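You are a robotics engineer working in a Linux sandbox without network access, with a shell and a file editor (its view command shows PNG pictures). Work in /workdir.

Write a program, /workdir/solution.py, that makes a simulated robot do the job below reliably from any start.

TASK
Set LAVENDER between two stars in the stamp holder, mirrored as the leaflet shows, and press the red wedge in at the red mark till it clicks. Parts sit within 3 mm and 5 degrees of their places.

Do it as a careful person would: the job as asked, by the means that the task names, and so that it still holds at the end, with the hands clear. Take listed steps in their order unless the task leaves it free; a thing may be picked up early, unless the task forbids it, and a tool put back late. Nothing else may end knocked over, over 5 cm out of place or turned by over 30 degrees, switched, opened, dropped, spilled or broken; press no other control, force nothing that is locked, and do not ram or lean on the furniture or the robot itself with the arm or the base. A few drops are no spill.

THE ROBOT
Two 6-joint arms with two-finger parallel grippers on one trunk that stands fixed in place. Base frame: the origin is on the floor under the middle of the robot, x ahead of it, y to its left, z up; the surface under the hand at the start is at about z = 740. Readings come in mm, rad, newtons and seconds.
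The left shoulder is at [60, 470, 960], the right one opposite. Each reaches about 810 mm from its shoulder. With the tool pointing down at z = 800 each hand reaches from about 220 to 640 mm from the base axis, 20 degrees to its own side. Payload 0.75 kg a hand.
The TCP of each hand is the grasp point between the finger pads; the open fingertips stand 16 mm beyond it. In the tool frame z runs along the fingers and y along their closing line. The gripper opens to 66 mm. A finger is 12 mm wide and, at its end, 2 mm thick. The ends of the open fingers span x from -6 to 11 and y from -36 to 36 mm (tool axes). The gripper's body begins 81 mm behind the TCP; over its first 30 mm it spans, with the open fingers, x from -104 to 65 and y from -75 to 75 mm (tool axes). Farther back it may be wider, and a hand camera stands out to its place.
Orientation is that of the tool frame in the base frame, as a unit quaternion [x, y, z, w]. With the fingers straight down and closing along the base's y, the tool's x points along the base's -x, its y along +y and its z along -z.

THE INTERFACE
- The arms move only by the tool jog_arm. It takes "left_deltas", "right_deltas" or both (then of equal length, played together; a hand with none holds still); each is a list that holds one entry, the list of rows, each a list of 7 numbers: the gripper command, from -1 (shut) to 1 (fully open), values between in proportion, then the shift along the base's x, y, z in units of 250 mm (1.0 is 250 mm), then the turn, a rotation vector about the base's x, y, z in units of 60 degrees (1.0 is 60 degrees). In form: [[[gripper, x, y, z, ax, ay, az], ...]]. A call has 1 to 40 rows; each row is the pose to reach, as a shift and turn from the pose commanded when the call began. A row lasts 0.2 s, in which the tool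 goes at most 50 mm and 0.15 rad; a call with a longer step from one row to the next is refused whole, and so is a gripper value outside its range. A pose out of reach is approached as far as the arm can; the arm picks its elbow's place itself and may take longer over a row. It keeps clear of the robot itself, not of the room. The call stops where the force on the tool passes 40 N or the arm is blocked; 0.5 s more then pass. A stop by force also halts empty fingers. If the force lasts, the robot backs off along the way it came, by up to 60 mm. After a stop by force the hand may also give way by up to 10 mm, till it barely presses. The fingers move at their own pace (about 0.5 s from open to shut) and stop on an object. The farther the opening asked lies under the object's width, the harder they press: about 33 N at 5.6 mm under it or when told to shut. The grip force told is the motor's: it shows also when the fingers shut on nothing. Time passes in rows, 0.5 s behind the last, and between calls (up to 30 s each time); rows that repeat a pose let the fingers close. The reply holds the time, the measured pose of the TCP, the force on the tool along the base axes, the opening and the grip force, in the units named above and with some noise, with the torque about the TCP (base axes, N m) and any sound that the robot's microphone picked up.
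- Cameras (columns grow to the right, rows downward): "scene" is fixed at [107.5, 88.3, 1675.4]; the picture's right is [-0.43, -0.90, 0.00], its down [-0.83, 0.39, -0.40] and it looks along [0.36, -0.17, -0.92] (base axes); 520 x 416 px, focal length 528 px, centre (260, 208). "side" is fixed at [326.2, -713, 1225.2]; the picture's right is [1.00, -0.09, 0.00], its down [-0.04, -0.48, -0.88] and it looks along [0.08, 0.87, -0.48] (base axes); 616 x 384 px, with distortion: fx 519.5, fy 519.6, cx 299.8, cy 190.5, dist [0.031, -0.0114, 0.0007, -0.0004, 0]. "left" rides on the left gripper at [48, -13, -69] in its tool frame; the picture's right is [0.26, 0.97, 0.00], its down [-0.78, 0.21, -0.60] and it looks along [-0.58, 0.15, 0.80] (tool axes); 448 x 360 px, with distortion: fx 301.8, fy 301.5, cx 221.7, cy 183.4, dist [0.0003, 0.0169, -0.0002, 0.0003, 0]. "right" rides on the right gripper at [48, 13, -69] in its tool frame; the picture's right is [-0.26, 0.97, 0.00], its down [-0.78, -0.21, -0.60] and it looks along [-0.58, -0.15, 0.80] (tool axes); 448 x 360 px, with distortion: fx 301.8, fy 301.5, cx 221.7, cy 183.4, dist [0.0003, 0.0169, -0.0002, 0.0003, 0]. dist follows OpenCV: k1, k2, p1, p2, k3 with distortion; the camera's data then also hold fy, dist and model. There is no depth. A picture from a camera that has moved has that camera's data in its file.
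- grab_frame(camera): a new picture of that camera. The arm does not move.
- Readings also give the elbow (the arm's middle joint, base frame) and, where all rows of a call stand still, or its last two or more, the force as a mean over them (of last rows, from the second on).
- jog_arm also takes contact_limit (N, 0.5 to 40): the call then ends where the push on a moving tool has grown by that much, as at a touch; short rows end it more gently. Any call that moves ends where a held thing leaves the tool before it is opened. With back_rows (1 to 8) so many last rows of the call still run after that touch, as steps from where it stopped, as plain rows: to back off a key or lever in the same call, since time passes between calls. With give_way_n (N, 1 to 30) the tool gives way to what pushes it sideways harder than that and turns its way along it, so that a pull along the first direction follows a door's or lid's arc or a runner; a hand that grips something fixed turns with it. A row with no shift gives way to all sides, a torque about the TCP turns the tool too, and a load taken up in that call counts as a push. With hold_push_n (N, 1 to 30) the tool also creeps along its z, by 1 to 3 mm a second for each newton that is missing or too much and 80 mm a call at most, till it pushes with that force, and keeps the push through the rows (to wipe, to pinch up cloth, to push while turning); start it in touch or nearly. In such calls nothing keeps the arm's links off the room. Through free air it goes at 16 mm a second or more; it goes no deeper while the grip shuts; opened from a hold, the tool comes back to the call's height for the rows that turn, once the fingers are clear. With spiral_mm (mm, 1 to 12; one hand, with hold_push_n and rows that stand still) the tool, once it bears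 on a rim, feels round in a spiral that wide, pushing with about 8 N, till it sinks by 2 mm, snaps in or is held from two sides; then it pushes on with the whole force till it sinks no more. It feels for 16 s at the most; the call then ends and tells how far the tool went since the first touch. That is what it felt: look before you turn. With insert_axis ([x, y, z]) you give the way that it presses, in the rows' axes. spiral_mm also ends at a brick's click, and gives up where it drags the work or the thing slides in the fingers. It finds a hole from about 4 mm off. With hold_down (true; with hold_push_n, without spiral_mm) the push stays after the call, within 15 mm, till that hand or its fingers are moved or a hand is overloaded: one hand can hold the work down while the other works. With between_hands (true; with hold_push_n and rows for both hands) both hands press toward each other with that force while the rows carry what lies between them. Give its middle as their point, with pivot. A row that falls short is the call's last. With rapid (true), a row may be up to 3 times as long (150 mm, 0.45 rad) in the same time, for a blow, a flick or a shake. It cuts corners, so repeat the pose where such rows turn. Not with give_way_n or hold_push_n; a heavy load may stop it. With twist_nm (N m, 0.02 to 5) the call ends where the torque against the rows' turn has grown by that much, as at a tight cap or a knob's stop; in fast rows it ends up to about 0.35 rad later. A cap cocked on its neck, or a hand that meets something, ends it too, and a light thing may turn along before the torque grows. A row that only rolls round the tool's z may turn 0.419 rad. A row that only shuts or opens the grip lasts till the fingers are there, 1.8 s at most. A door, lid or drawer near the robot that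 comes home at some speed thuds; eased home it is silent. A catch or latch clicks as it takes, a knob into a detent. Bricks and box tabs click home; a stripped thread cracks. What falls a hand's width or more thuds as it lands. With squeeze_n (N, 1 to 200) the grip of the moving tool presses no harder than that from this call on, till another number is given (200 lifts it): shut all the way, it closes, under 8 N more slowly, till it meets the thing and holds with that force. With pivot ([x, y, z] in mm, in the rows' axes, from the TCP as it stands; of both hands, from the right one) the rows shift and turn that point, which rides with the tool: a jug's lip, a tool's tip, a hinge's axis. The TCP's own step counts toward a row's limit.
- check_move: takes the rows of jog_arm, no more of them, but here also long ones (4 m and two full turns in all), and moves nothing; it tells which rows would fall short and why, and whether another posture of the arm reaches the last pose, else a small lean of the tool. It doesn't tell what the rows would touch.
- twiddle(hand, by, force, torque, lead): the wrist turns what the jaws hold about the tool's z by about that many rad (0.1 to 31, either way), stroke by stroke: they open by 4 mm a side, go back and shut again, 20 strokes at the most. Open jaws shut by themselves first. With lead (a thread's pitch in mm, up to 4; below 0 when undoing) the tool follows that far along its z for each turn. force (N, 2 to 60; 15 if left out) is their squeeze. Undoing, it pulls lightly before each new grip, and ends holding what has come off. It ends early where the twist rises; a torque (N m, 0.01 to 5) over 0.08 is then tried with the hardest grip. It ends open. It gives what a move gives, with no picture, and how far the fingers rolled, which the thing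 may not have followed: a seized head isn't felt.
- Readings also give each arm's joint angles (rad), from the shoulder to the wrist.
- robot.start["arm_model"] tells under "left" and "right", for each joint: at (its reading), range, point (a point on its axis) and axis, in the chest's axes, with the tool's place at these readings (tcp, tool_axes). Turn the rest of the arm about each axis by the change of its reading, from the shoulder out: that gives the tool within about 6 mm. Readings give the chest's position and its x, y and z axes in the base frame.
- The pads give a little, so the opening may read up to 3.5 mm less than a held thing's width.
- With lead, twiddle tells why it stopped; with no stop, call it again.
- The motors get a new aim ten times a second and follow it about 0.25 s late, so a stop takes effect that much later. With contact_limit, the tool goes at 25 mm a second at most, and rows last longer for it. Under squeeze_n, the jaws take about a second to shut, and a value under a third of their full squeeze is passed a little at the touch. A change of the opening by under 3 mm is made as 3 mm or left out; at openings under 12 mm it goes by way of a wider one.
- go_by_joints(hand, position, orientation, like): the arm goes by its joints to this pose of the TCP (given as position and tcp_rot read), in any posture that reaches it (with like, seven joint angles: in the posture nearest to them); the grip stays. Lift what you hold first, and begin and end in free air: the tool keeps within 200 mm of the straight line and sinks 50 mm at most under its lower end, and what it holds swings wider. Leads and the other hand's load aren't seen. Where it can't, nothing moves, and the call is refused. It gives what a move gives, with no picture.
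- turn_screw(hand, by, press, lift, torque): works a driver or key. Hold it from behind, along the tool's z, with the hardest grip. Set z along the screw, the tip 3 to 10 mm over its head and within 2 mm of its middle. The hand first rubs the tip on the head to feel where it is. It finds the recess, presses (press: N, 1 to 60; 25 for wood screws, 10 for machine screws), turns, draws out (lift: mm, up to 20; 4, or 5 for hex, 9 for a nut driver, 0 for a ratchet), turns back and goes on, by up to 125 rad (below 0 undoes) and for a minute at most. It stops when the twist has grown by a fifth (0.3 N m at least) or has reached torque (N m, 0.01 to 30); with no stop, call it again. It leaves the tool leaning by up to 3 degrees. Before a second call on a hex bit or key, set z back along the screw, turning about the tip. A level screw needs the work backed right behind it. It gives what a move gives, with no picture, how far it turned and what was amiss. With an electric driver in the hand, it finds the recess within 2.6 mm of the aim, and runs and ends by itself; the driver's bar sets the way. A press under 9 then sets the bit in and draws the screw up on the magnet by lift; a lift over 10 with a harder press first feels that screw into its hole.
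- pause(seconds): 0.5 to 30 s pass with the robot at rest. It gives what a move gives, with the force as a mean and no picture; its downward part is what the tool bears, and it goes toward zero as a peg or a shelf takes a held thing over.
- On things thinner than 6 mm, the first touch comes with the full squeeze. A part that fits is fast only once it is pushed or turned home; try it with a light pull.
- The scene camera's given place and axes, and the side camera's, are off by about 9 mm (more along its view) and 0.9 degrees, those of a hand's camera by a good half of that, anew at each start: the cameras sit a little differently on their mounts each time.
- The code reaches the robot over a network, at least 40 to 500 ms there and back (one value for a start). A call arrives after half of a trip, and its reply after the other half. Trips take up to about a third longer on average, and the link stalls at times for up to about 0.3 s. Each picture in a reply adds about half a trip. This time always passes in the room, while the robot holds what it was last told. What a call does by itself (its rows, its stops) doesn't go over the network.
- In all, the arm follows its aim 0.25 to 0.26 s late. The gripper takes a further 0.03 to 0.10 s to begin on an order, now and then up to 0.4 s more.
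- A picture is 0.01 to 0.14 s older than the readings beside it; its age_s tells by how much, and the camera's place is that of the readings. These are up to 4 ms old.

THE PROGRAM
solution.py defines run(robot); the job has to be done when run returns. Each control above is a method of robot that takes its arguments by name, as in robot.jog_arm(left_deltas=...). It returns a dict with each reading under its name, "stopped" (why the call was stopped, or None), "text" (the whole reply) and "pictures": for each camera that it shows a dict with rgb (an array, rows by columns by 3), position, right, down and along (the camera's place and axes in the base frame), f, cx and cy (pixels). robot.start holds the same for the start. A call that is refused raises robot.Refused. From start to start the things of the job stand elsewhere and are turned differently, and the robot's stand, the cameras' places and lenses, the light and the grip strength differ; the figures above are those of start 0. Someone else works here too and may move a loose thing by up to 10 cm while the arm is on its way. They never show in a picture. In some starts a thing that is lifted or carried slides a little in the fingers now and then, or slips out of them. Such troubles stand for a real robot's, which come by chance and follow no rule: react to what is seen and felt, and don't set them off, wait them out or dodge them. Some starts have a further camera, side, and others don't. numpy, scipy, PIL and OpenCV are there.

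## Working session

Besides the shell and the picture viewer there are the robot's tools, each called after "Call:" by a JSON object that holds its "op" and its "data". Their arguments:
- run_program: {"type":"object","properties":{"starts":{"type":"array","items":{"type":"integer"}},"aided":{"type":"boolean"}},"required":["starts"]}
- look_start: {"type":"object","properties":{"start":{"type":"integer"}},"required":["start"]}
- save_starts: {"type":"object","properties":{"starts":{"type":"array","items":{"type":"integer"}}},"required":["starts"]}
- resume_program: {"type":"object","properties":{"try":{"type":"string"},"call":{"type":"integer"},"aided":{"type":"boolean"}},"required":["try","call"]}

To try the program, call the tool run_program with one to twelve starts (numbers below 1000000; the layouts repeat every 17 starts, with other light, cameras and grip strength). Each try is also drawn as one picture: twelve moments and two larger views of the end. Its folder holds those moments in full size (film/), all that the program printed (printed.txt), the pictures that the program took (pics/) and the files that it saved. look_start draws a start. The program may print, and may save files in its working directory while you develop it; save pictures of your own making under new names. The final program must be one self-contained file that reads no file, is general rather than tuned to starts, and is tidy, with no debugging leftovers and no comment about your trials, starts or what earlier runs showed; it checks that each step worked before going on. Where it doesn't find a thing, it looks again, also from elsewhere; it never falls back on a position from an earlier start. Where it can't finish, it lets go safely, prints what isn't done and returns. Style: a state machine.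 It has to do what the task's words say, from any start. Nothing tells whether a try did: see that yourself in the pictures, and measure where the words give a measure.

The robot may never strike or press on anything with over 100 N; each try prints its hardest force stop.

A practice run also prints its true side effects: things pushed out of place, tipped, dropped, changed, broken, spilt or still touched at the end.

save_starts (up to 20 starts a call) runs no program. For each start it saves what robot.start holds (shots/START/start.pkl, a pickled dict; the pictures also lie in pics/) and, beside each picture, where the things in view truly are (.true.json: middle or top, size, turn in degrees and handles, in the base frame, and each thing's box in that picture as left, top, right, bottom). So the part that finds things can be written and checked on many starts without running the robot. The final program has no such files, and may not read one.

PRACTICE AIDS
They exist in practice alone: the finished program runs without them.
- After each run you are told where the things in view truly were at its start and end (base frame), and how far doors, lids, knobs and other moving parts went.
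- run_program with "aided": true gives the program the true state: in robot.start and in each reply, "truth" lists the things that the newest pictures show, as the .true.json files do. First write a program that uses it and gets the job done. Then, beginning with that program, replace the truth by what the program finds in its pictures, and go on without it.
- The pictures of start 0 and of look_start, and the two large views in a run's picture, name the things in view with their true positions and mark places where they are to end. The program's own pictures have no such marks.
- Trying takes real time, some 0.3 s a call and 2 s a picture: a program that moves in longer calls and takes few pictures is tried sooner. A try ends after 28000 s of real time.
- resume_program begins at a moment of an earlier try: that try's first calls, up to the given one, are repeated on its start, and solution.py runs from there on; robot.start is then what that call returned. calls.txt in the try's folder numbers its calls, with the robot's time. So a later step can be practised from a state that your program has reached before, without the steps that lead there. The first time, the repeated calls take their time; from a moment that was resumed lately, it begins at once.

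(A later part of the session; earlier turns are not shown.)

```bash
cd /workdir && cat src/p4_world.py
```

```text
# ---------------------------------------------------------------- the map

ARM_STATES = len(ERROR_SPREAD)
PIXEL_AXES = np.eye(2)
# Where to look for a held thing: shifted along the tool's x and z and turned between the pads.
SLIDES = [(0, 0, 0), *grid((-6, 0, 6), (-5, 0, 5), (-14 * DEG, 0, 14 * DEG))]
LEAFLET_CORNERS = np.vstack([grid((-8, 200), (-LEAFLET_HALF_WIDTH - 15, LEAFLET_HALF_WIDTH + 15), (0,)),
                             grid((100,), (-LEAFLET_HALF_WIDTH - 15, LEAFLET_HALF_WIDTH + 15), (LEAFLET_HEIGHT,))])


def middle_equations(view, body, blob):
    """Like Edges.equations, for the middle of a blob."""
    point = np.tile(body.position, (2, 1))
    gradients = view.gradients(point, PIXEL_AXES)
    weights = np.full(2, (1 + 1.5 * view.scale(body.position)) ** -2)
    return (view.project(body.position) - blob.middle, weights, np.c_[gradients, np.zeros((2, 3))],
            -np.c_[gradients, np.cross(point - view.eye, gradients)])


def overlap(view, body, blob):
    """Intersection over union of a body's outline and a blob."""
    hull = cv2.convexHull(view.project(body.corners()).astype(np.float32))
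    seen = blob.hull.astype(np.float32)
    common = cv2.intersectConvexConvex(hull, seen)[0]
    return common / (cv2.contourArea(hull) + cv2.contourArea(seen) - common)


def find_pose(view, body, blob, others):
    """Finds on which side a small thing rests and how it is turned."""
    trials = []
    for favour, rest in ((0.04, RESTS[0]), (0, RESTS[1]), (0, RESTS[3])):
        place = view.on_plane(blob.middle, body.resting(rest, (0, 0))[2, 3])[0]
        guesses = []
        for yaw in range(0, 180, 10):
            body.pose = body.resting(rot_z(yaw * DEG) @ rest, place)
            guesses.append((overlap(view, body, blob), body.pose))
        body.pose = max(guesses, key=lambda guess: guess[0])[1]
        support = fit_body(view, body, others, (3, 3, 0.5, 0.01, 0.01, 0.2), 2.5 * view.scale(place) + 1)
        trials.append((0.5 * support + overlap(view, body, blob) + favour, support, body.pose, rest))
    _, support, pose, rest = max(trials, key=lambda trial: trial[0])
    turn = pose[:3, :3] @ rest.T
    body.pose = body.resting(rot_z(math.atan2(turn[1, 0], turn[0, 0])) @ rest, pose[:3, 3])
    body.posed = support > 0.5


def read_block(view, body, others):
    """Finds out on which end of a block its letter is and, if that is the top, reads it."""
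    towards = apply(inv(body.pose), view.eye)
    end = math.copysign(1, towards[2])
    facing = (abs(towards[2]) - BLOCK_HALF[2]) / norm(towards)
    face = apply(body.pose, grid(np.linspace(-6, 6, 13), np.linspace(-9, 9, 19), (end * BLOCK_HALF[2],)))
    sharpness = min(view.scale(body.position) * facing, 2.0)
    if (facing < 0.3 or sharpness < 0.55 or not view.shows(face).all()
            or any(other.hides(view.eye, face).any() for other in others if other is not body)):
        return
    dark, bright = np.percentile(sample(view.rgb[..., 0], view.project(face)[None]), (8, 85))
    if sharpness > body.letter_end_seen:
        body.letter_end_seen = sharpness
        if (dark < 0.68 * bright) != (end > 0):
            body.pose = body.resting(body.pose[:3, :3] @ RESTS[5], body.position)
    if not body.upright or sharpness < 0.75:
        return
    (best, (letter, turned)), (second, _) = sorted((score, key) for key, (score, _)
                                                   in match_letters(view, body.pose).items())[:-3:-1]
    certainty = (best - second) * sharpness * (best > 0.68)
    if certainty > max(0.04, 0.6 * body.certainty):
        body.letter, body.certainty = letter, certainty
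        body.pose = body.pose @ frame(rot_z(math.pi * turned))


def letter_fit(view, body, slack):
    """How well a block's own letter matches its top, and how far it lies off the middle."""
    return match_letters(view, body.pose, slack, [(body.letter, False)])[body.letter, False]


def slide_between(seat, other):
    """How far a thing has slid in the fingers; 1 is the least that is surely not an error of measurement."""
    step = step_between(seat, other)
    return math.hypot(norm(step[:3]) / 3.5, norm(step[3:]) / (7 * DEG))


def read_wedge(view, body, others):
    """Gathers evidence for which end of the wedge is the thin one."""
    if body.certainty > 0.8 or view.scale(body.position) < 1.0 or view.shows(body.corners()).sum() < 7:
        return
    poses, fits = (body.pose, body.pose @ frame(rot_x(math.pi))), []
    for body.pose in poses:
        fit_body(view, body, others, (1.5, 1.5, 1.0, 0.02, 0.02, 0.06), 5)
        fits.append(Edges(view, body, others, 4).agreement())
    evidence = body.certainty + (fits[0] - fits[1]) * (max(fits) > 0.6)
    body.pose, body.certainty = poses[int(evidence < 0)], abs(evidence)


def find_leaflet(view):
    """The leaflet's foot as a frame, x into the leaflet: the nearest long edge between table and white paper."""
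    paper = cv2.morphologyEx((view.labels == WHITE).astype(np.uint8), cv2.MORPH_OPEN, square(3))
    table = cv2.morphologyEx((view.labels == TABLE).astype(np.uint8), cv2.MORPH_OPEN, square(5))
    rim = cv2.dilate(paper, square(3)) & cv2.dilate(table, square(5)) & (1 - paper)
    points = view.on_plane(np.argwhere(rim)[:, ::-1], TABLE_Z)[:, :2]
    points = points[(points[:, 0] > WORK_AREA[0][0]) & (norm(points, axis=1) < 1300)]
    lines = []
    for yaw in np.arange(-45, 45.1, 1) * DEG:
        depth, side = (points @ rot_z(yaw)[:2, :2]).T
        for foot in np.arange(350, 900, 3):
            bins = np.unique(np.round(side[abs(depth - foot) < 3] / 10)) * 10
            if len(bins) > 25:
                within = abs(bins - bins[:, None] - LEAFLET_HALF_WIDTH) <= LEAFLET_HALF_WIDTH
                lines.append((within.sum(1).max(), foot, yaw, bins[within[within.sum(1).argmax()]]))
    lines = [line for line in lines if line[0] > 25]
    if not lines:
        return None
    poses = [(count, frame(rot_z(yaw), rot_z(yaw) @ (foot, (bins[0] + bins[-1]) / 2, TABLE_Z)))
             for count, foot, yaw, bins in lines]
    return max(poses, key=lambda entry: entry[0] - entry[1][0, 3] / 8)[1]


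def find_holder(view):
    """The holder's pose from a picture that shows all of it, x towards the red mark."""
    for blob in sorted(view.patches(view.labels == BROWN), key=lambda blob: -blob.count):
        outline = view.on_plane(blob.hull, TABLE_Z + 1.4 * HOLDER_HALF[2])[:, :2]
        middle, sides, angle = cv2.minAreaRect(outline.astype(np.float32))
        if not (175 < max(sides) < 250 and 30 < min(sides) < 85 and blob.on_table() > 0.35):
            continue
        poses = [frame(rot_z((angle + 90 * (sides[1] > sides[0]) + turn) * DEG), (*middle, TABLE_Z + HOLDER_HALF[2]))
                 for turn in (0, 180)]
        mark = grid((MARK_X - 14, MARK_X + 14), (-14, 14), (HOLDER_HALF[2],))
        reds = [view.share(view.silhouette(apply(pose, mark)) > 0, RED) for pose in poses]
        if max(reds) > 2 * min(reds) + 0.03:
            return poses[np.argmax(reds)]
    return None


class World:
    """The things and the arms' errors, with their joint covariance."""

    def __init__(self, robot):
        self.robot = robot
        self.errors = np.zeros((len(HANDS), ARM_STATES))
        self.arms = {hand: Arm(robot, hand, errors) for hand, errors in zip(HANDS, self.errors)}
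        self.last_posture = {hand: np.zeros(6) for hand in HANDS}
        self.covariance = np.diag(np.tile(ERROR_SPREAD, len(HANDS)) ** 2)
        self.bodies = []
        self.holder = self.leaflet = None
        self.row = []
        self.held = None

    # -- bookkeeping

    def states(self, thing):
        if isinstance(thing, Arm):
            return HANDS.index(thing.hand) * ARM_STATES + np.arange(ARM_STATES)
        return self.errors.size + 3 * self.bodies.index(thing) + np.arange(3)

    def add(self, body, doubt, turn_doubt=0.3):
        self.bodies.append(body)
        self.covariance = np.pad(self.covariance, (0, 3))
        self.doubt(body, doubt, turn_doubt)

    def doubt(self, body, doubt, turn_doubt):
        self.covariance[self.states(body), self.states(body)] += np.square([doubt, doubt, turn_doubt])

    def remove(self, body):
        states = self.states(body)
        self.covariance = np.delete(np.delete(self.covariance, states, 0), states, 1)
        self.bodies.remove(body)
        if body is self.holder:
            self.holder = None

    def add_to_row(self, body, seat):
        """A thing that is slid to its seat pushes those before it along."""
        body.seat = seat
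        self.row.append(body)
        for before, after in zip(self.row[-2::-1], self.row[::-1]):
            before.seat[0, 3] = min(before.seat[0, 3], after.seat[0, 3] - after.half[0] - before.half[0])

    def loose(self):
        return [body for body in self.bodies if body is not self.holder]

    def everything(self):
        """All bodies, with those in the holder and in a hand brought up to date."""
        carried = [(body, self.holder.pose) for body in self.row if self.holder]
        if self.held:
            carried.append((self.held, self.held.arm.tool()))
        for body, carrier in carried:
            body.pose = carrier @ body.seat
        return self.bodies + [body for body, _ in carried]

    def shift(self, step):
        self.errors += step[:self.errors.size].reshape(self.errors.shape)
        for body, (x, y, yaw) in zip(self.bodies, step[self.errors.size:].reshape(-1, 3)):
            body.pose = nudged(body.pose, (x, y, 0, 0, 0, yaw))

    # -- the scene camera

    def scan(self):
        """Compares the map with a picture of the scene camera, and adds and drops things to suit it."""
        view = View(self.robot.grab_frame(camera="scene")["pictures"]["scene"])
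        leaflet = find_leaflet(view)
        if leaflet is not None:
            self.leaflet = leaflet
        blobs = view.islands()
        self.align_scene(view, blobs)
        self.track_holder(view)
        for body in self.loose():
            if view.shows(body.corners()).all() and view.share(view.silhouette(body.corners()) > 0, TABLE) > 0.65:
                self.remove(body)
        self.discover(view, blobs, 4)
        self.discover_touching(view)
        return view

    def align_scene(self, view, blobs):
        """Corrects the scene camera's pose by the things that the hand cameras have placed."""
        start, x, spread = view.pose, np.zeros(6), np.r_[[9.0] * 3, [DEG] * 3]
        for limit in (20, 12, 8):
            rows = [middle_equations(view, body, blob) for body in self.loose() for blob in blobs
                    if body.posed and blob.material == body.material and norm(blob.place() - body.position) < limit]
            if rows:
                misses, weights, _, by_camera = map(np.concatenate, zip(*rows))
                by_x = by_camera * spread
                x -= np.linalg.solve(by_x.T * weights @ by_x + np.eye(6), by_x.T * weights @ misses + x)
                view.pose = nudged(start, spread * x)

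    # -- what the map doesn't explain

    def outlines(self, view, bodies, margin=0.0):
        """The part of a picture that these bodies take up."""
        mask = np.zeros_like(view.labels)
        for body in bodies:
            mask |= view.silhouette(apply(body.pose, CORNERS * (body.extent() + margin)))
        return mask

    def explained(self, view):
        """The part of a picture that the fingers, the leaflet and the small things take up."""
        mask = view.covered | self.outlines(view, [body for body in self.everything() if body is not self.holder], 3)
        return mask if self.leaflet is None else mask | view.silhouette(apply(self.leaflet, LEAFLET_CORNERS))

    def holder_has_moved(self, view):
        """Whether a picture shows the table in the holder's place, or the holder elsewhere."""
        free = self.explained(view) == 0
        bare = free & (view.labels == TABLE) & (self.outlines(view, [self.holder], -3) > 0)
        brown = free & (view.labels == BROWN) & (self.outlines(view, [self.holder], 6) == 0)
        return (bare.sum() > 500 * view.scale(self.holder.position) ** 2
                or any(blob.area() * blob.fill > 1000 and blob.on_table() > 0.25 for blob in view.patches(brown)))

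    def track_holder(self, view):
        """Places the holder anew if it has moved; it drops off the map until a picture shows all of it."""
        pose = find_holder(view)
        if self.holder:
            step = np.zeros(6) if pose is None else step_between(self.holder.pose, pose)
            if norm(step[:3]) > 9 or abs(step[5]) > 5 * DEG or (pose is None and self.holder_has_moved(view)):
                self.remove(self.holder)
        if not self.holder and pose is not None:
            self.holder = Body(BROWN, pose[:3, 3])
            self.holder.pose, self.holder.posed = pose, True
            self.add(self.holder, 5, 2.5 * DEG)

    def leftovers(self, view):
        """The wooden and red patches of a picture that nothing on the map explains."""
        free = self.explained(view) == 0
        letter_stroke = square(int(4 * view.focal[0] / (view.eye[2] - TABLE_Z)) | 1)
        wood = cv2.morphologyEx(np.uint8((view.labels == WOOD) & (view.light > 0.85)), cv2.MORPH_CLOSE, letter_stroke)
        red = view.labels == RED
        if self.holder:
            mark = grid((MARK_X - 9, MARK_X + 9), (-15, 15), HOLDER_HALF[2:])
            free &= view.silhouette(apply(self.holder.pose, mark)) == 0
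            red &= (view.light > 0.75) | (self.outlines(view, [self.holder], 2) == 0)
        return [blob for mask in (wood > 0, red) for blob in view.patches(mask & free)
                if blob.material and blob.area() < 5000]

    def on_holder(self, blob):
        point = blob.view.on_plane(blob.middle, RIM_Z + 10)[0]
        return bool(self.holder) and (abs(apply(inv(self.holder.pose), point)) < self.holder.half + 3)[:2].all()

    def discover_touching(self, view):
        """Adds the things on the table that don't stand free in this picture."""
        self.discover(view, [blob for blob in self.leftovers(view)
                             if blob.on_table() > 0.3 and not self.on_holder(blob)], 6)

    def discover(self, view, blobs, doubt):
        """Adds a thing for each blob that no known thing explains. Tells whether there was one."""
        known = self.outlines(view, self.everything())
        fresh = [blob for blob in blobs if (blob.mask & known).sum() < 0.3 * blob.count
                 and (self.leaflet is None or self.leaflet_distances(blob.place()[None])[0] > 5)]
        for blob in fresh:
            self.add(Body(blob.material, blob.place()), doubt)
        return bool(fresh)

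    # -- the hand cameras

    def look(self, arm):
        """Takes a picture with a hand's camera and brings the map up to date with it."""
        view = arm.picture()
        self.loosen(arm)
        if self.held and self.held.arm is arm:
            self.measure_held(view)
        blobs = view.islands()
        for last in (False, False, True):
            total, covariance, edges = self.adjust(arm, view, blobs)
            upset = self.drop_doubtful(view, edges)
            if last or not upset:
                self.apply_doubts(upset, covariance)
                break
            self.shift(-total)
            self.apply_doubts(upset, self.covariance)
            view.pose = arm.tool() @ arm.mount
        if self.discover(view, blobs, 4):
            _, self.covariance, edges = self.adjust(arm, view, blobs)
        view.supports = {found.body: found.support() for found in edges if found.expected >= 8}
        for body in self.loose():
            if body.posed:
                (read_block if body.material == WOOD else read_wedge)(view, body, self.everything())
        return view

    def loosen(self, arm):
        """The local part of an arm's errors fades as the arm leaves the posture of its last picture."""
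        kept = 0.97 * math.exp(-norm((arm.joints - self.last_posture[arm.hand]) / 0.6) ** 2)
        self.last_posture[arm.hand] = arm.joints
        states = self.states(arm)[LOCAL_ERRORS]
        arm.errors[LOCAL_ERRORS] *= kept
        self.covariance[states] *= kept
        self.covariance[:, states] *= kept
        self.covariance[states, states] += (1 - kept ** 2) * ERROR_SPREAD[LOCAL_ERRORS] ** 2

    def place_camera(self, arm, view):
        """Sets the view's pose from the arm's errors; returns how it moves with them."""
        def camera(errors):
            return true_tool(arm.hand, arm.joints, errors) @ arm.mount
        view.pose = camera(arm.errors)
        return slopes(camera, arm.errors)

    def by_state(self, arm, by_errors, body, equations):
        _, _, by_body, by_camera = equations
        slope = np.zeros((len(by_body), len(self.covariance)))
        slope[:, self.states(arm)] = by_camera @ by_errors
        slope[:, self.states(body)] = by_body[:, [0, 1, 5]]
        return slope

    def pair_up(self, arm, view, blobs):
        """The set of pairs of thing and blob that agrees best with the map, grown from every likely first pair."""
        by_errors = self.place_camera(arm, view)
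        bodies = [body for body in self.loose() if view.local(body.position)[2] > 40
                  and (abs(view.project(body.position) - view.centre) < view.size).all()]
        if not bodies or not blobs:
            return []
        rows = [middle_equations(view, body, blobs[0]) for body in bodies]
        slope = np.vstack([self.by_state(arm, by_errors, body, row) for body, row in zip(bodies, rows)])
        prior = slope @ self.covariance @ slope.T + np.diag(1 / np.concatenate([row[1] for row in rows]))
        middles = np.array([blob.middle for blob in blobs])
        alike = np.array([[body.material == blob.material for blob in blobs] for body in bodies])
        index = np.arange(2 * len(bodies)).reshape(-1, 2)

        def distances(expected, spread):
            misses = middles - expected[index][:, None]
            return np.einsum("ija,iab,ijb->ij", misses, inv(spread[index[:, :, None], index[:, None]]), misses)

        start = view.project(np.array([body.position for body in bodies])).ravel()
        best = (0, [])
        for seed in np.argwhere(alike & (distances(start, prior) < 12)):
            expected, spread, free, pairs, score = start, prior, alike.copy(), [], 0
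            i, j = seed
            while True:
                costs = np.where(free, distances(expected, spread), np.inf)
                if pairs:
                    i, j = np.unravel_index(costs.argmin(), costs.shape)
                if costs[i, j] > 12:
                    break
                gain = spread[:, index[i]] @ inv(spread[np.ix_(index[i], index[i])])
                expected = expected + gain @ (middles[j] - expected[index[i]])
                spread = spread - gain @ spread[index[i]] + 1e-6 * np.eye(len(spread))
                free[i], free[:, j] = False, False
                pairs.append((bodies[i], blobs[j]))
                score += 14 - costs[i, j]
            best = max(best, (score, pairs), key=lambda entry: entry[0])
        return best[1]

    def adjust(self, arm, view, blobs):
        """Fits the state to a picture: first to the blobs' middles, then to ever closer edges."""
        pairs = self.pair_up(arm, view, blobs)
        prior, total = inv(self.covariance), np.zeros(len(self.covariance))

        def improve(edges):
            by_errors = self.place_camera(arm, view)
            information, pull = prior.copy(), prior @ total
            for body, rows in ([(body, middle_equations(view, body, blob)) for body, blob in pairs]
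                               + [(found.body, found.equations()) for found in edges]):
                slope = self.by_state(arm, by_errors, body, rows)
                information += slope.T * rows[1] @ slope
                pull += slope.T * rows[1] @ rows[0]
            step = -np.linalg.solve(information, pull)
            self.shift(step)
            total[:] += step
            return inv(information), self.place_camera(arm, view)

        improve([])
        covariance, by_errors = improve([])
        for body, blob in pairs:
            if not body.posed and view.scale(body.position) > 0.95:
                before = body.position.copy()
                find_pose(view, body, blob, [other for other in self.everything() if other.posed])
                total[self.states(body)[:2]] += (body.position - before)[:2]
        reaches = {}
        for body in self.bodies:
            near = view.local(body.corners())[:, 2]
            if body.posed and 50 < near.max() and near.min() < 420:
                edges = Edges(view, body, self.everything(), 2)
                if len(edges.points) > 5:
                    slope = self.by_state(arm, by_errors, body, edges.equations())
                    doubt = np.sqrt(np.percentile((slope @ covariance * slope).sum(1), 80))
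                    reaches[body] = min(2 + 3 * doubt, 22 if body is self.holder else 6 * view.scale(body.position))
        edges = []
        for turn in range(len(narrowing(max([2, *reaches.values()])))):
            others = self.everything()
            edges = [Edges(view, body, others, max(2.0, reach * 0.6 ** turn)) for body, reach in reaches.items()]
            improve(edges)
            covariance, _ = improve(edges)
        return total, (covariance + covariance.T) / 2, edges

    def drop_doubtful(self, view, edges):
        """The things that the picture doesn't show where the map has them, each with whether it is gone outright."""
        upset = {found.body: False for found in edges if found.expected >= 14 and found.support() < 0.4}
        for body in self.loose():
            if view.shows(body.corners(), 8).sum() >= 6 and view.scale(body.position) > 0.7:
                inner = apply(body.pose, CORNERS * (body.half * 0.7 if body.posed else 12))
                if view.share(view.silhouette(inner) > view.covered, TABLE) > (0.6 if body.posed else 0.9):
                    upset[body] = True
        return upset

    def apply_doubts(self, upset, covariance):
        self.covariance = covariance
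        for body, gone in upset.items():
            if gone:
                self.remove(body)
            elif body is self.holder:
                self.doubt(body, 5, 3 * DEG)
            else:
                self.doubt(body, 5, 0.3)
                body.forget()

    def measure_held(self, view):
        """Finds how the held thing sits between the fingers."""
        body, tool = self.held, self.held.arm.tool()
        others = self.everything()
        if not body.posed:
            view.covered |= self.outlines(view, [body], 3)
            return
        seat, trials = body.seat, []
        for x, z, turn in SLIDES:
            body.pose = tool @ shifted(frame(position=PAD_MIDDLE) @ frame(rot_y(turn), -PAD_MIDDLE) @ seat, (x, 0, z))
            spread = (3, 0.4, 3, 0.015, 0.1, 0.015) if trials else (1.5, 0.4, 1.5, 0.015, 0.04, 0.015)
            support = fit_body(view, body, others, spread, 12 if trials else 7, tool[:3, :3])
            letter = letter_fit(view, body, 0.5)[0] if body.letter else support
            doubt = 0.15 + slide_between(seat, inv(tool) @ body.pose) / 20 if trials else 0.0
            trials.append((support + letter - doubt, support, body.pose, letter))
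            if trials[0][0] > 1.6:
                break
        _, support, body.pose, letter = max(trials, key=lambda trial: trial[0])
        dbg('   held', len(trials), 'first', np.round([trials[0][1], trials[0][3]], 2), 'best', np.round([support, letter, slide_between(seat, inv(tool) @ body.pose)], 2))
        if support > 0.5:
            body.seat = inv(tool) @ body.pose

    def is_seated(self, view, body):
        """Whether a picture shows a thing of the row in its place. A block's letter also tells just where it sits."""
        others = [other for other in self.everything() if other is not body]
        top = apply(body.pose, grid((-5, 0, 5), (-8, 0, 8), body.extent()[2:]))
        if not view.shows(top).all() or any(other.hides(view.eye, top).any() for other in others):
            return False
        if body.material == RED:
            head = apply(body.pose, grid((-4.5, 4.5), (-9, 9), body.half[2] - np.array([0, 6])))
            dbg('   row wedge', round(view.share(view.silhouette(head) > 0, RED), 2))
            return view.share(view.silhouette(head) > 0, RED) > 0.75
        score, (x, y) = letter_fit(view, body, 7)
        dbg('   row', body.letter, round(score, 2), 'at', round(body.seat[0, 3] + x, 1), y)
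        if score < 0.72 or abs(y) > 2.5:
            return False
        body.seat = shifted(body.seat, (x, 0, 0))
        return True

    # -- room to move

    def leaflet_distances(self, points):
        depth, side, height = apply(inv(self.leaflet), points).T
        before = height * math.sin(LEAFLET_LEAN) - depth * math.cos(LEAFLET_LEAN)
        return np.max([before, abs(side) - LEAFLET_HALF_WIDTH, height - LEAFLET_HEIGHT], 0)

    def room(self, points, obstacles):
        """The least distance of these points from the furniture, the leaflet and these bodies."""
        least = min(points[:, 2].min() - TABLE_Z, WALL_X - points[:, 0].max(),
                    np.max([points[:, 0] - STAND_EDGE_X, points[:, 2] - STAND_Z], 0).min())
        if self.leaflet is not None:
            least = min(least, self.leaflet_distances(points).min() - 6)
        low = points[points[:, 2] < TABLE_Z + 100]
        for body in obstacles if len(low) else ():
            if norm(low[:, :2] - body.position[:2], axis=1).min() < norm(body.half) + 50:
                least = min(least, body.distances(low).min())
        return min(least, 45.0)

    def clearance(self, tool, opening, handled=None):
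        """The room round the gripper; the fingers may touch the handled thing and pass along the row."""
        others = [body for body in self.everything() if body is not self.held and body is not handled]
        beside = [body for body in others if handled is None or body not in self.row]
        return min(self.room(apply(tool, finger_points(opening)), beside),
                   self.room(apply(tool, GRIPPER_BODY), others) - 7)
```

```bash
cd /workdir && cat src/p3_vision.py
```

```text
# ---------------------------------------------------------------- pictures

TABLE, WOOD, BROWN, RED, DARK, WHITE = range(6)
# What a material may look like, in shade or in glare, and what may be seen next to it.
LOOKS = {WOOD: (WOOD, WHITE), RED: (RED, BROWN), BROWN: (BROWN, WOOD, RED, DARK, WHITE)}
BESIDE = {WOOD: (TABLE, BROWN, RED), RED: (TABLE, WOOD, BROWN, DARK, WHITE), BROWN: (TABLE,)}


def sample(image, pixels, mode=cv2.INTER_LINEAR):
    return cv2.remap(image, np.ascontiguousarray(pixels, np.float32), None, mode, borderMode=cv2.BORDER_REPLICATE)


def square(size):
    return np.ones((size, size), np.uint8)


class View:
    """A picture with its camera's pose, and each pixel sorted by its colour relative to the green table's."""

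    def __init__(self, picture):
        self.rgb = picture["rgb"].astype(np.float32)
        self.size = np.array(self.rgb.shape[1::-1])
        axes = np.column_stack([picture["right"], picture["down"], picture["along"]])
        self.pose = frame(Rotation.from_matrix(axes).as_matrix(), picture["position"])
        self.focal = np.array([picture["f"], picture.get("fy", picture["f"])], float)
        self.centre = np.array([picture["cx"], picture["cy"]], float)
        self.distortion = np.array(picture.get("dist", np.zeros(5)), float)

        smooth = cv2.GaussianBlur(self.rgb, (0, 0), 0.8) + 4
        red, blue = (np.log(smooth[..., channel] / smooth[..., 1]) for channel in (0, 2))
        light = smooth.mean(2)
        green = (red < 0) & (blue < 0) & (red + blue < -0.15) & (light > 45)
        if not green.any():
            green = light > 0
        level = np.median(light[green])
        red, blue, self.light = red - np.median(red[green]), blue - np.median(blue[green]), light / level
        warm = (red - blue > np.where(self.light > 1.05, 0.17, 0.24)) & (red > 0.12)
        self.labels = np.select(
            [red + 1.2 * blue > 0.62, warm & ((red + 0.7 * blue > 0.23) | (self.light < 0.42)), warm,
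             (red < 0.09) & (abs(blue) < 0.07) & (self.light > 0.33), self.light > 0.95],
            [RED, BROWN, WOOD, TABLE, WHITE], DARK).astype(np.uint8)
        self.covered = np.zeros_like(self.labels)
        r, g, b = self.rgb.transpose(2, 0, 1) * (130 / level)
        self.colours = np.dstack([(r + 2 * g + b) / 4, 2 * (r - g), 1.2 * (g - b)]).astype(np.float32)

    @property
    def eye(self):
        return self.pose[:3, 3]

    def local(self, points):
        return (points - self.eye) @ self.pose[:3, :3]

    def pixels(self, local):
        flat = local[..., :2] / np.maximum(local[..., 2:], 1)
        x, y = flat[..., :1], flat[..., 1:]
        r2 = np.minimum(x * x + y * y, 2)
        k1, k2, p1, p2, k3 = self.distortion
        skew = np.concatenate([2 * p1 * x * y + p2 * (r2 + 2 * x * x), 2 * p2 * x * y + p1 * (r2 + 2 * y * y)], -1)
        return (flat * (1 + r2 * (k1 + r2 * (k2 + r2 * k3))) + skew) * self.focal + self.centre

    def project(self, points):
        return self.pixels(self.local(points))

    def shows(self, points, margin=4):
        pixels = self.project(points)
        inside = (self.local(points)[:, 2] > 20) & (pixels > margin).all(1) & (pixels < self.size - margin).all(1)
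        return inside & (sample(self.covered, pixels[None], cv2.INTER_NEAREST)[0] == 0)

    def on_plane(self, pixels, z):
        """Where the rays through these pixels meet the height z."""
        pixels = np.atleast_2d(pixels).astype(float)
        rays = np.c_[(pixels - self.centre) / self.focal, np.ones(len(pixels))]
        for _ in range(3):
            rays[:, :2] += (pixels - self.pixels(rays)) / self.focal
        rays = rays @ self.pose[:3, :3].T
        return self.eye + rays * (z - self.eye[2]) / np.minimum(rays[:, 2:], -1e-3)

    def scale(self, point):
        """Pixels per mm at a point."""
        return self.focal[0] / max(self.local(point)[2], 1)

    def gradients(self, points, normals):
        """How far each point's pixel moves along its normal per mm that the point moves along x, y and z."""
        local = self.local(points)
        flat = normals * self.focal / local[:, 2:]
        return np.c_[flat, -(flat * local[:, :2]).sum(1) / local[:, 2]] @ self.pose[:3, :3].T

    def share(self, mask, *labels):
        return np.isin(self.labels[mask], labels).mean() if mask.any() else 0.0

    def silhouette(self, points):
        """The mask of the convex hull of these points, as far as it lies before the camera."""
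        mask, local = np.zeros(self.labels.shape, np.uint8), self.local(points)
        ahead = local[:, 2] > 15
        if not ahead.any():
            return mask
        cuts = [a + (b - a) * (a[2] - 15) / (a[2] - b[2]) for a in local[ahead] for b in local[~ahead]]
        pixels = self.pixels(np.vstack([local[ahead], *cuts]))
        return cv2.fillConvexPoly(mask, cv2.convexHull(np.round(pixels * 8).astype(np.int32)), 1, shift=3)

    def patches(self, mask):
        """The patches of a mask that lie on the work area."""
        mask = cv2.morphologyEx(mask.astype(np.uint8), cv2.MORPH_OPEN, square(3))
        outlines = cv2.findContours(mask, cv2.RETR_LIST, cv2.CHAIN_APPROX_SIMPLE)[0]
        blobs = [Blob(self, outline) for outline in outlines if cv2.contourArea(outline, True) < -20]
        return [blob for blob in blobs if (WORK_AREA[0] < blob.place()[:2]).all()
                and (blob.place()[:2] < WORK_AREA[1]).all() and blob.area() > 150
                and self.eye[2] - TABLE_Z > 0.35 * norm(self.eye - blob.place())]

    def islands(self):
        """The blocks and wedges that are seen whole, with the table all round them."""
        found = self.patches((self.labels != TABLE) | (cv2.dilate(self.covered, square(3)) > 0))
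        return [blob for blob in found if 280 < blob.area() < 1700 and blob.fill > 0.85 and blob.material
                and (blob.hull > 0).all() and (blob.hull < self.size - 1).all()]


class Blob:
    """The convex hull of a patch of a picture."""

    def __init__(self, view, outline):
        self.view, self.hull = view, cv2.convexHull(outline)[:, 0]
        self.fill = cv2.contourArea(outline) / cv2.contourArea(self.hull)
        self.mask = cv2.fillConvexPoly(np.zeros(view.labels.shape, np.uint8), self.hull, 1)
        rows, columns = np.nonzero(self.mask)
        self.count, self.middle = len(rows), np.array([columns.mean(), rows.mean()])
        shares = np.bincount(view.labels[rows, columns], minlength=6) / self.count
        self.material = RED if shares[RED] > 0.3 else WOOD if shares[WOOD] > 0.15 else None

    def on_table(self):
        """The share of the blob's surroundings that is table."""
        return self.view.share(cv2.dilate(self.mask, square(9)) > cv2.dilate(self.mask, square(5)), TABLE)

    def place(self):
        return self.view.on_plane(self.middle, TABLE_Z + 13)[0]

    def area(self):
        return self.count / self.view.scale(self.place()) ** 2


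# ---------------------------------------------------------------- things and their edges

# The ways a box can rest, by the side that is up; the first is upright, the last upside down.
RESTS = [np.eye(3), rot_y(90 * DEG), rot_y(-90 * DEG), rot_x(90 * DEG), rot_x(-90 * DEG), rot_x(180 * DEG)]
CORNERS = grid((-1, 1), (-1, 1), (-1, 1))


def prism_edges(half, taper=None):
    """A box's edges as (start, end, normal, normal); a taper (inset, length) thins its lower end along x."""
    x, y, z = half
    right = [(x - taper[0], -z), (x, taper[1] - z), (x, z)] if taper else [(x, -z), (x, z)]
    ring = np.array([(x, 0, z) for x, z in right] + [(-x, 0, z) for x, z in right[::-1]])
    sides = np.cross((0, 1, 0), np.roll(ring, -1, 0) - ring)
    sides /= norm(sides, axis=1, keepdims=True)
    ends = np.array([(0, -1.0, 0), (0, 1.0, 0)])
    across = [(*(corner + y * ends), sides[i - 1], sides[i]) for i, corner in enumerate(ring)]
    around = [(ring[i - 1] + y * end, ring[i] + y * end, sides[i - 1], end) for i in range(len(ring)) for end in ends]
    return np.array(across + around)


SHAPES = {WOOD: prism_edges(BLOCK_HALF), RED: prism_edges(WEDGE_HALF, WEDGE_TAPER), BROWN: prism_edges(HOLDER_HALF)}


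class Body:
    """A letter block, the wedge or the holder."""

    def __init__(self, material, position):
        self.material, self.shape = material, SHAPES[material]
        self.half = self.shape[:, 0].max(0)
        self.pose = self.resting(np.eye(3), position)
        self.arm = self.seat = None
        self.seen_from = []
        self.forget()

    def forget(self):
        self.posed, self.letter, self.certainty, self.letter_end_seen = False, None, 0.0, 0.0

    @property
    def position(self):
        return self.pose[:3, 3]

    @property
    def upright(self):
        return self.posed and self.pose[2, 2] > 0.9

    @property
    def understood(self):
        """Whether it is known how the thing rests and, for an upright block, what its letter is."""
        if self.material == WOOD and not self.upright:
            return self.posed and self.letter_end_seen > 0
        return self.posed and self.certainty > (0.1 if self.material == WOOD else 0.2)

    def extent(self):
        """Half the size of a box that surely holds the thing."""
        return self.half + (0, 0, LETTER_HEIGHT * (self.material == WOOD)) if self.posed else np.full(3, 15.0)

    def corners(self):
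        return apply(self.pose, CORNERS * self.half)

    def resting(self, rotation, position):
        """The pose of standing on the table, so turned, at this x and y."""
        on_letter = self.material == WOOD and rotation[2, 2] < -0.9
        return frame(rotation, (*position[:2], TABLE_Z + abs(rotation[2]) @ self.half + on_letter * LETTER_HEIGHT))

    def hides(self, eye, points):
        """Which points lie behind the body, seen from the eye."""
        to_body = inv(self.pose)
        start = apply(to_body, eye)
        way = apply(to_body, points) - start + 1e-9
        near, far = (-self.half - 0.8 - start) / way, (self.half + 0.8 - start) / way
        enter, leave = np.minimum(near, far).max(1), np.maximum(near, far).min(1)
        return (enter < leave) & (enter < 1) & (leave > 0)

    def distances(self, points):
        """How far each point lies outside the body, raised letter included; below zero inside."""
        grown = (0, 0, LETTER_HEIGHT / 2 * (self.material == WOOD))
        half = self.half + grown if self.posed else np.full(3, 18.0)
        beyond = abs(apply(inv(self.pose), points) - grown) - half
        return norm(np.maximum(beyond, 0), axis=1) + np.minimum(beyond.max(1), 0)

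    def edge_points(self, view):
        """Points along the edges that face the camera: place, direction, way into the body, whether on the outline."""
        eye, found = apply(inv(self.pose), view.eye), []
        for edge in self.shape:
            middle, way, normals = edge[:2].mean(0), edge[1] - edge[0], edge[2:]
            facing = normals @ (eye - middle) / norm(eye - middle)
            outline, length = facing.min() <= 0, norm(way)
            if facing.max() <= 0 or not (outline or (facing.min() > 0.12 and normals[0] @ normals[1] < 0.9)):
                continue
            count = int(min(1 + math.dist(*view.project(apply(self.pose, edge[:2]))) / 3, length / 2 + 8))
            inward = -normals[facing.argmin()] if outline else -normals.sum(0)
            found += [[*(edge[0] + way * i / (count + 1)), *(way / length), *inward, outline]
                      for i in range(1, count + 1)]
        found = np.array(found).reshape(-1, 10)
        return found[:, :3], found[:, 3:6], found[:, 6:9], found[:, 9] > 0


def find_steps(view, pixels, normals, reach, accept):
    """Searches along each normal for the strongest step in colour between two accepted labels.

    Returns the offset of the step in pixels and its strength, which is zero where there is none.
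    """
    offsets = np.arange(-math.ceil(reach) - 3, math.ceil(reach) + 3.01, 0.5)
    line = pixels[:, None] + offsets[:, None] * normals[:, None]
    across = normals[:, None, ::-1] * (1, -1)
    colours = sum(sample(view.colours, line + side * across) for side in (-1, 0, 1)) / 3
    labels = sample(view.labels, line, cv2.INTER_NEAREST)
    contrast = norm(colours[:, 8:-4] + colours[:, 7:-5] - colours[:, 4:-8] - colours[:, 5:-7], axis=2) / 3
    before, here, after = contrast[:, :-2], contrast[:, 1:-1], contrast[:, 2:]
    usable = (here >= before) & (here > after) & (here > 5) & accept(labels[:, 2:-12], labels[:, 12:-2])
    usable &= sample(view.covered, line, cv2.INTER_NEAREST)[:, 7:-7] == 0
    offsets = offsets[7:-7]
    best = (here * usable * np.exp(-0.5 * (offsets / reach) ** 2)).argmax(1)
    pick = np.arange(len(best)), best
    bend = np.minimum(before[pick] - 2 * here[pick] + after[pick], -1e-6)
    return offsets[best] + np.clip(0.25 * (before[pick] - after[pick]) / bend, -0.5, 0.5), here[pick] * usable[pick]


class Edges:
    """The edges of one body as found in a picture, within reach (pixels) of where they are expected."""

    def __init__(self, view, body, others, reach):
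        self.view, self.body, self.reach = view, body, reach
        points, directions, inward, outline = body.edge_points(view)
        world, turn = apply(body.pose, points), body.pose[:3, :3]
        pixels = view.project(world)
        tangents = view.project(world + 0.1 * directions @ turn.T) - pixels
        normals = tangents[:, ::-1] * (1, -1) / (norm(tangents, axis=1, keepdims=True) + 1e-9)
        normals *= -np.sign(((view.project(world + 0.1 * inward @ turn.T) - pixels) * normals).sum(1))[:, None]
        seen = view.shows(world)
        far = view.eye + 3 * (world - 1.5 * inward @ turn.T - view.eye)
        for other in others:
            if other is not body and seen.any():
                seen &= ~other.hides(view.eye, world)
                if other.material == body.material:
                    seen &= ~(outline & other.hides(view.eye, far))
        self.points, self.normals, self.outline = points[seen], normals[seen], outline[seen]
        self.pixels, self.weights, self.expected = pixels[seen], np.zeros(seen.sum()), 0
        if seen.any():
            self.search()

    def search(self):
        looks, behind = LOOKS[self.body.material], BESIDE[self.body.material]
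        if self.body.arm:
            looks += (BROWN,)  # in the gripper's shade

        def accept(inside, outside):
            beyond = np.where(self.outline[:, None], np.isin(outside, behind) & (inside != outside),
                              np.isin(outside, looks))
            return np.isin(inside, looks) & beyond
        background = sample(self.view.labels, (self.pixels + 3 * self.normals)[None], cv2.INTER_NEAREST)[0]
        self.expected = (self.outline & np.isin(background, (*behind, self.body.material))).sum()
        offsets, strength = find_steps(self.view, self.pixels, self.normals, self.reach, accept)
        self.pixels = self.pixels + (offsets + 0.2 * self.outline)[:, None] * self.normals
        self.weights = np.minimum(strength / 20, 1) * np.where(self.outline, 1, 0.5)

    def misses(self):
        return ((self.view.project(apply(self.body.pose, self.points)) - self.pixels) * self.normals).sum(1)

    def support(self):
        """The share of the expected outline that is found where the body is thought to be."""
        return ((self.weights > 0) & self.outline & (abs(self.misses()) < 1.3)).sum() / max(self.expected, 8)

    def agreement(self):
        """Like support, but stricter and for all edges."""
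        return ((self.weights > 0) * np.exp(-0.5 * (self.misses() / 0.6) ** 2)).sum() / max(len(self.points), 8)

    def equations(self):
        """The misses, their weights, and their slopes by a step of the body and by a step of the camera."""
        world, misses = apply(self.body.pose, self.points), self.misses()
        gradients = self.view.gradients(world, self.normals)
        weights = (self.weights / max(0.7, 0.2 * self.reach) / (1 + (misses / (0.35 * self.reach)) ** 2)) ** 2
        return (misses, weights, np.c_[gradients, np.cross(world - self.body.position, gradients)],
                -np.c_[gradients, np.cross(world - self.view.eye, gradients)])


def narrowing(reach):
    """Search distances in pixels, from this one down to the finest."""
    return [max(2.0, reach * 0.6 ** i) for i in range(max(0, math.ceil(math.log(reach / 2, 1 / 0.6))) + 2)]


def fit_body(view, body, others, spread, reach, axes=np.eye(3)):
    """Moves a body onto its edges in a picture; spread is the prior doubt of shift and turn along these axes."""
    start, basis = body.pose, np.kron(np.eye(2), axes) * spread
    x = np.zeros(6)
    for distance in narrowing(reach):
        edges = Edges(view, body, others, distance)
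        for _ in range(2):
            misses, weights, by_body, _ = edges.equations()
            by_x = by_body @ basis
            x -= np.linalg.solve(by_x.T * weights @ by_x + np.eye(6), by_x.T * weights @ misses + x)
            body.pose = nudged(start, basis @ x)
    return edges.support()


def fit_mount(view, hand, opening):
    """Finds from the fingers' outline how the camera sits on the gripper; None if they aren't seen clearly."""
    lines = [np.linspace(*line, count) for line, count in zip(FINGER_OUTLINE, (24, 8, 24))]
    points = np.vstack([(line + (0, opening / 2, 0)) * (1, side, 1) for side in (1, -1) for line in lines])
    directions = np.vstack([np.gradient(line, axis=0) * (1, side, 1) for side in (1, -1) for line in lines])
    middles = np.c_[np.ones(len(points)), np.sign(points[:, 1]) * (opening / 2 + 3), np.full(len(points), 4)]
    spread, best = np.r_[[3.5] * 3, [0.005] * 3], (0.6, None)
    view.labels, view.covered = np.where(view.light < 0.68, DARK, TABLE).astype(np.uint8), 0 * view.covered
    for x in np.c_[grid((0, -1.2, 1.2), (0, -1.2, 1.2), (0,)), np.zeros((9, 3))]:
        for reach in narrowing(24):
            view.pose = nudged(CAMERA_MOUNT[hand], spread * x)
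            pixels = view.project(points)
            normals = (view.project(points + directions) - pixels)[:, ::-1] * (1, -1)
            normals /= norm(normals, axis=1, keepdims=True)
            normals *= np.sign(((pixels - view.project(middles)) * normals).sum(1))[:, None]
            offsets, strength = find_steps(view, pixels, normals, reach,
                                           lambda inside, outside: (inside == DARK) & (outside == TABLE))
            found = (strength > 8) & view.shows(points)
            weights = found / (0.3 * reach * (1 + (offsets / (0.35 * reach)) ** 2)) ** 2
            gradients = view.gradients(points, normals)
            by_x = np.c_[gradients, np.cross(points - view.eye, gradients)] * spread
            x = x - np.linalg.solve(by_x.T * weights @ by_x + np.eye(6), by_x.T * weights @ offsets + x)
        score = (found & (abs(offsets) < 0.6)).sum() / view.shows(points).sum()
        if score > best[0]:
            best = (score, nudged(CAMERA_MOUNT[hand], spread * x))
    return best[1]


# ---------------------------------------------------------------- reading letters

LETTER_GRID = np.dstack(np.meshgrid(np.arange(-7.25, 7.3, 0.25), np.arange(-10.25, 10.3, 0.25)))


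def draw_letter(strokes):
    image = np.zeros(LETTER_GRID.shape[:2], np.float32)
    for stroke in strokes:
        for a, b in zip(np.array(stroke), np.array(stroke[1:])):
            t = np.clip((LETTER_GRID - a) @ (b - a) / ((b - a) @ (b - a)), 0, 1)
            image = np.maximum(image, np.clip(5.1 - 4 * norm(LETTER_GRID - a - t[..., None] * (b - a), axis=2), 0, 1))
    return image.astype(np.float32)


LETTERS = {(letter, turned): draw_letter([np.array(stroke) * (-1 if turned else 1) for stroke in strokes])
           for letter, strokes in STROKES.items() for turned in (False, True)
           if not (turned and letter in SAME_WHEN_TURNED)}


def match_letters(view, pose, slack=1.0, keys=LETTERS):
    """How well each letter, as it is or turned by half, matches the top of a block; also where it lies on it."""
    pad = round(slack * 4)
    flat = np.dstack(np.meshgrid(*((np.arange(n + 2 * pad) - (n - 1) / 2 - pad) / 4 for n in LETTER_GRID.shape[1::-1])))
    points = apply(pose, np.dstack([flat, np.full(flat.shape[:2], BLOCK_HALF[2] + LETTER_HEIGHT / 2)]))
    darkness = -np.log(sample(view.rgb[..., 0], view.project(points)) + 10)
    eye = apply(inv(pose), view.eye) - (0, 0, BLOCK_HALF[2])
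    lean = 4 * LETTER_HEIGHT * eye[:2] / max(eye[2], 0.3 * norm(eye))
    matches = {}
    for key in keys:
        layers = [cv2.warpAffine(LETTERS[key], np.c_[np.eye(2), lean * height], LETTER_GRID.shape[1::-1])
                  for height in (-0.5, 0, 0.5)]
        template = cv2.GaussianBlur(np.max(layers, 0), (0, 0), 1 + 2.5 / view.scale(pose[:3, 3]))
        _, score, _, place = cv2.minMaxLoc(cv2.matchTemplate(darkness, template, cv2.TM_CCOEFF_NORMED))
        matches[key] = (score, (np.array(place) - pad) / 4)
    return matches
```

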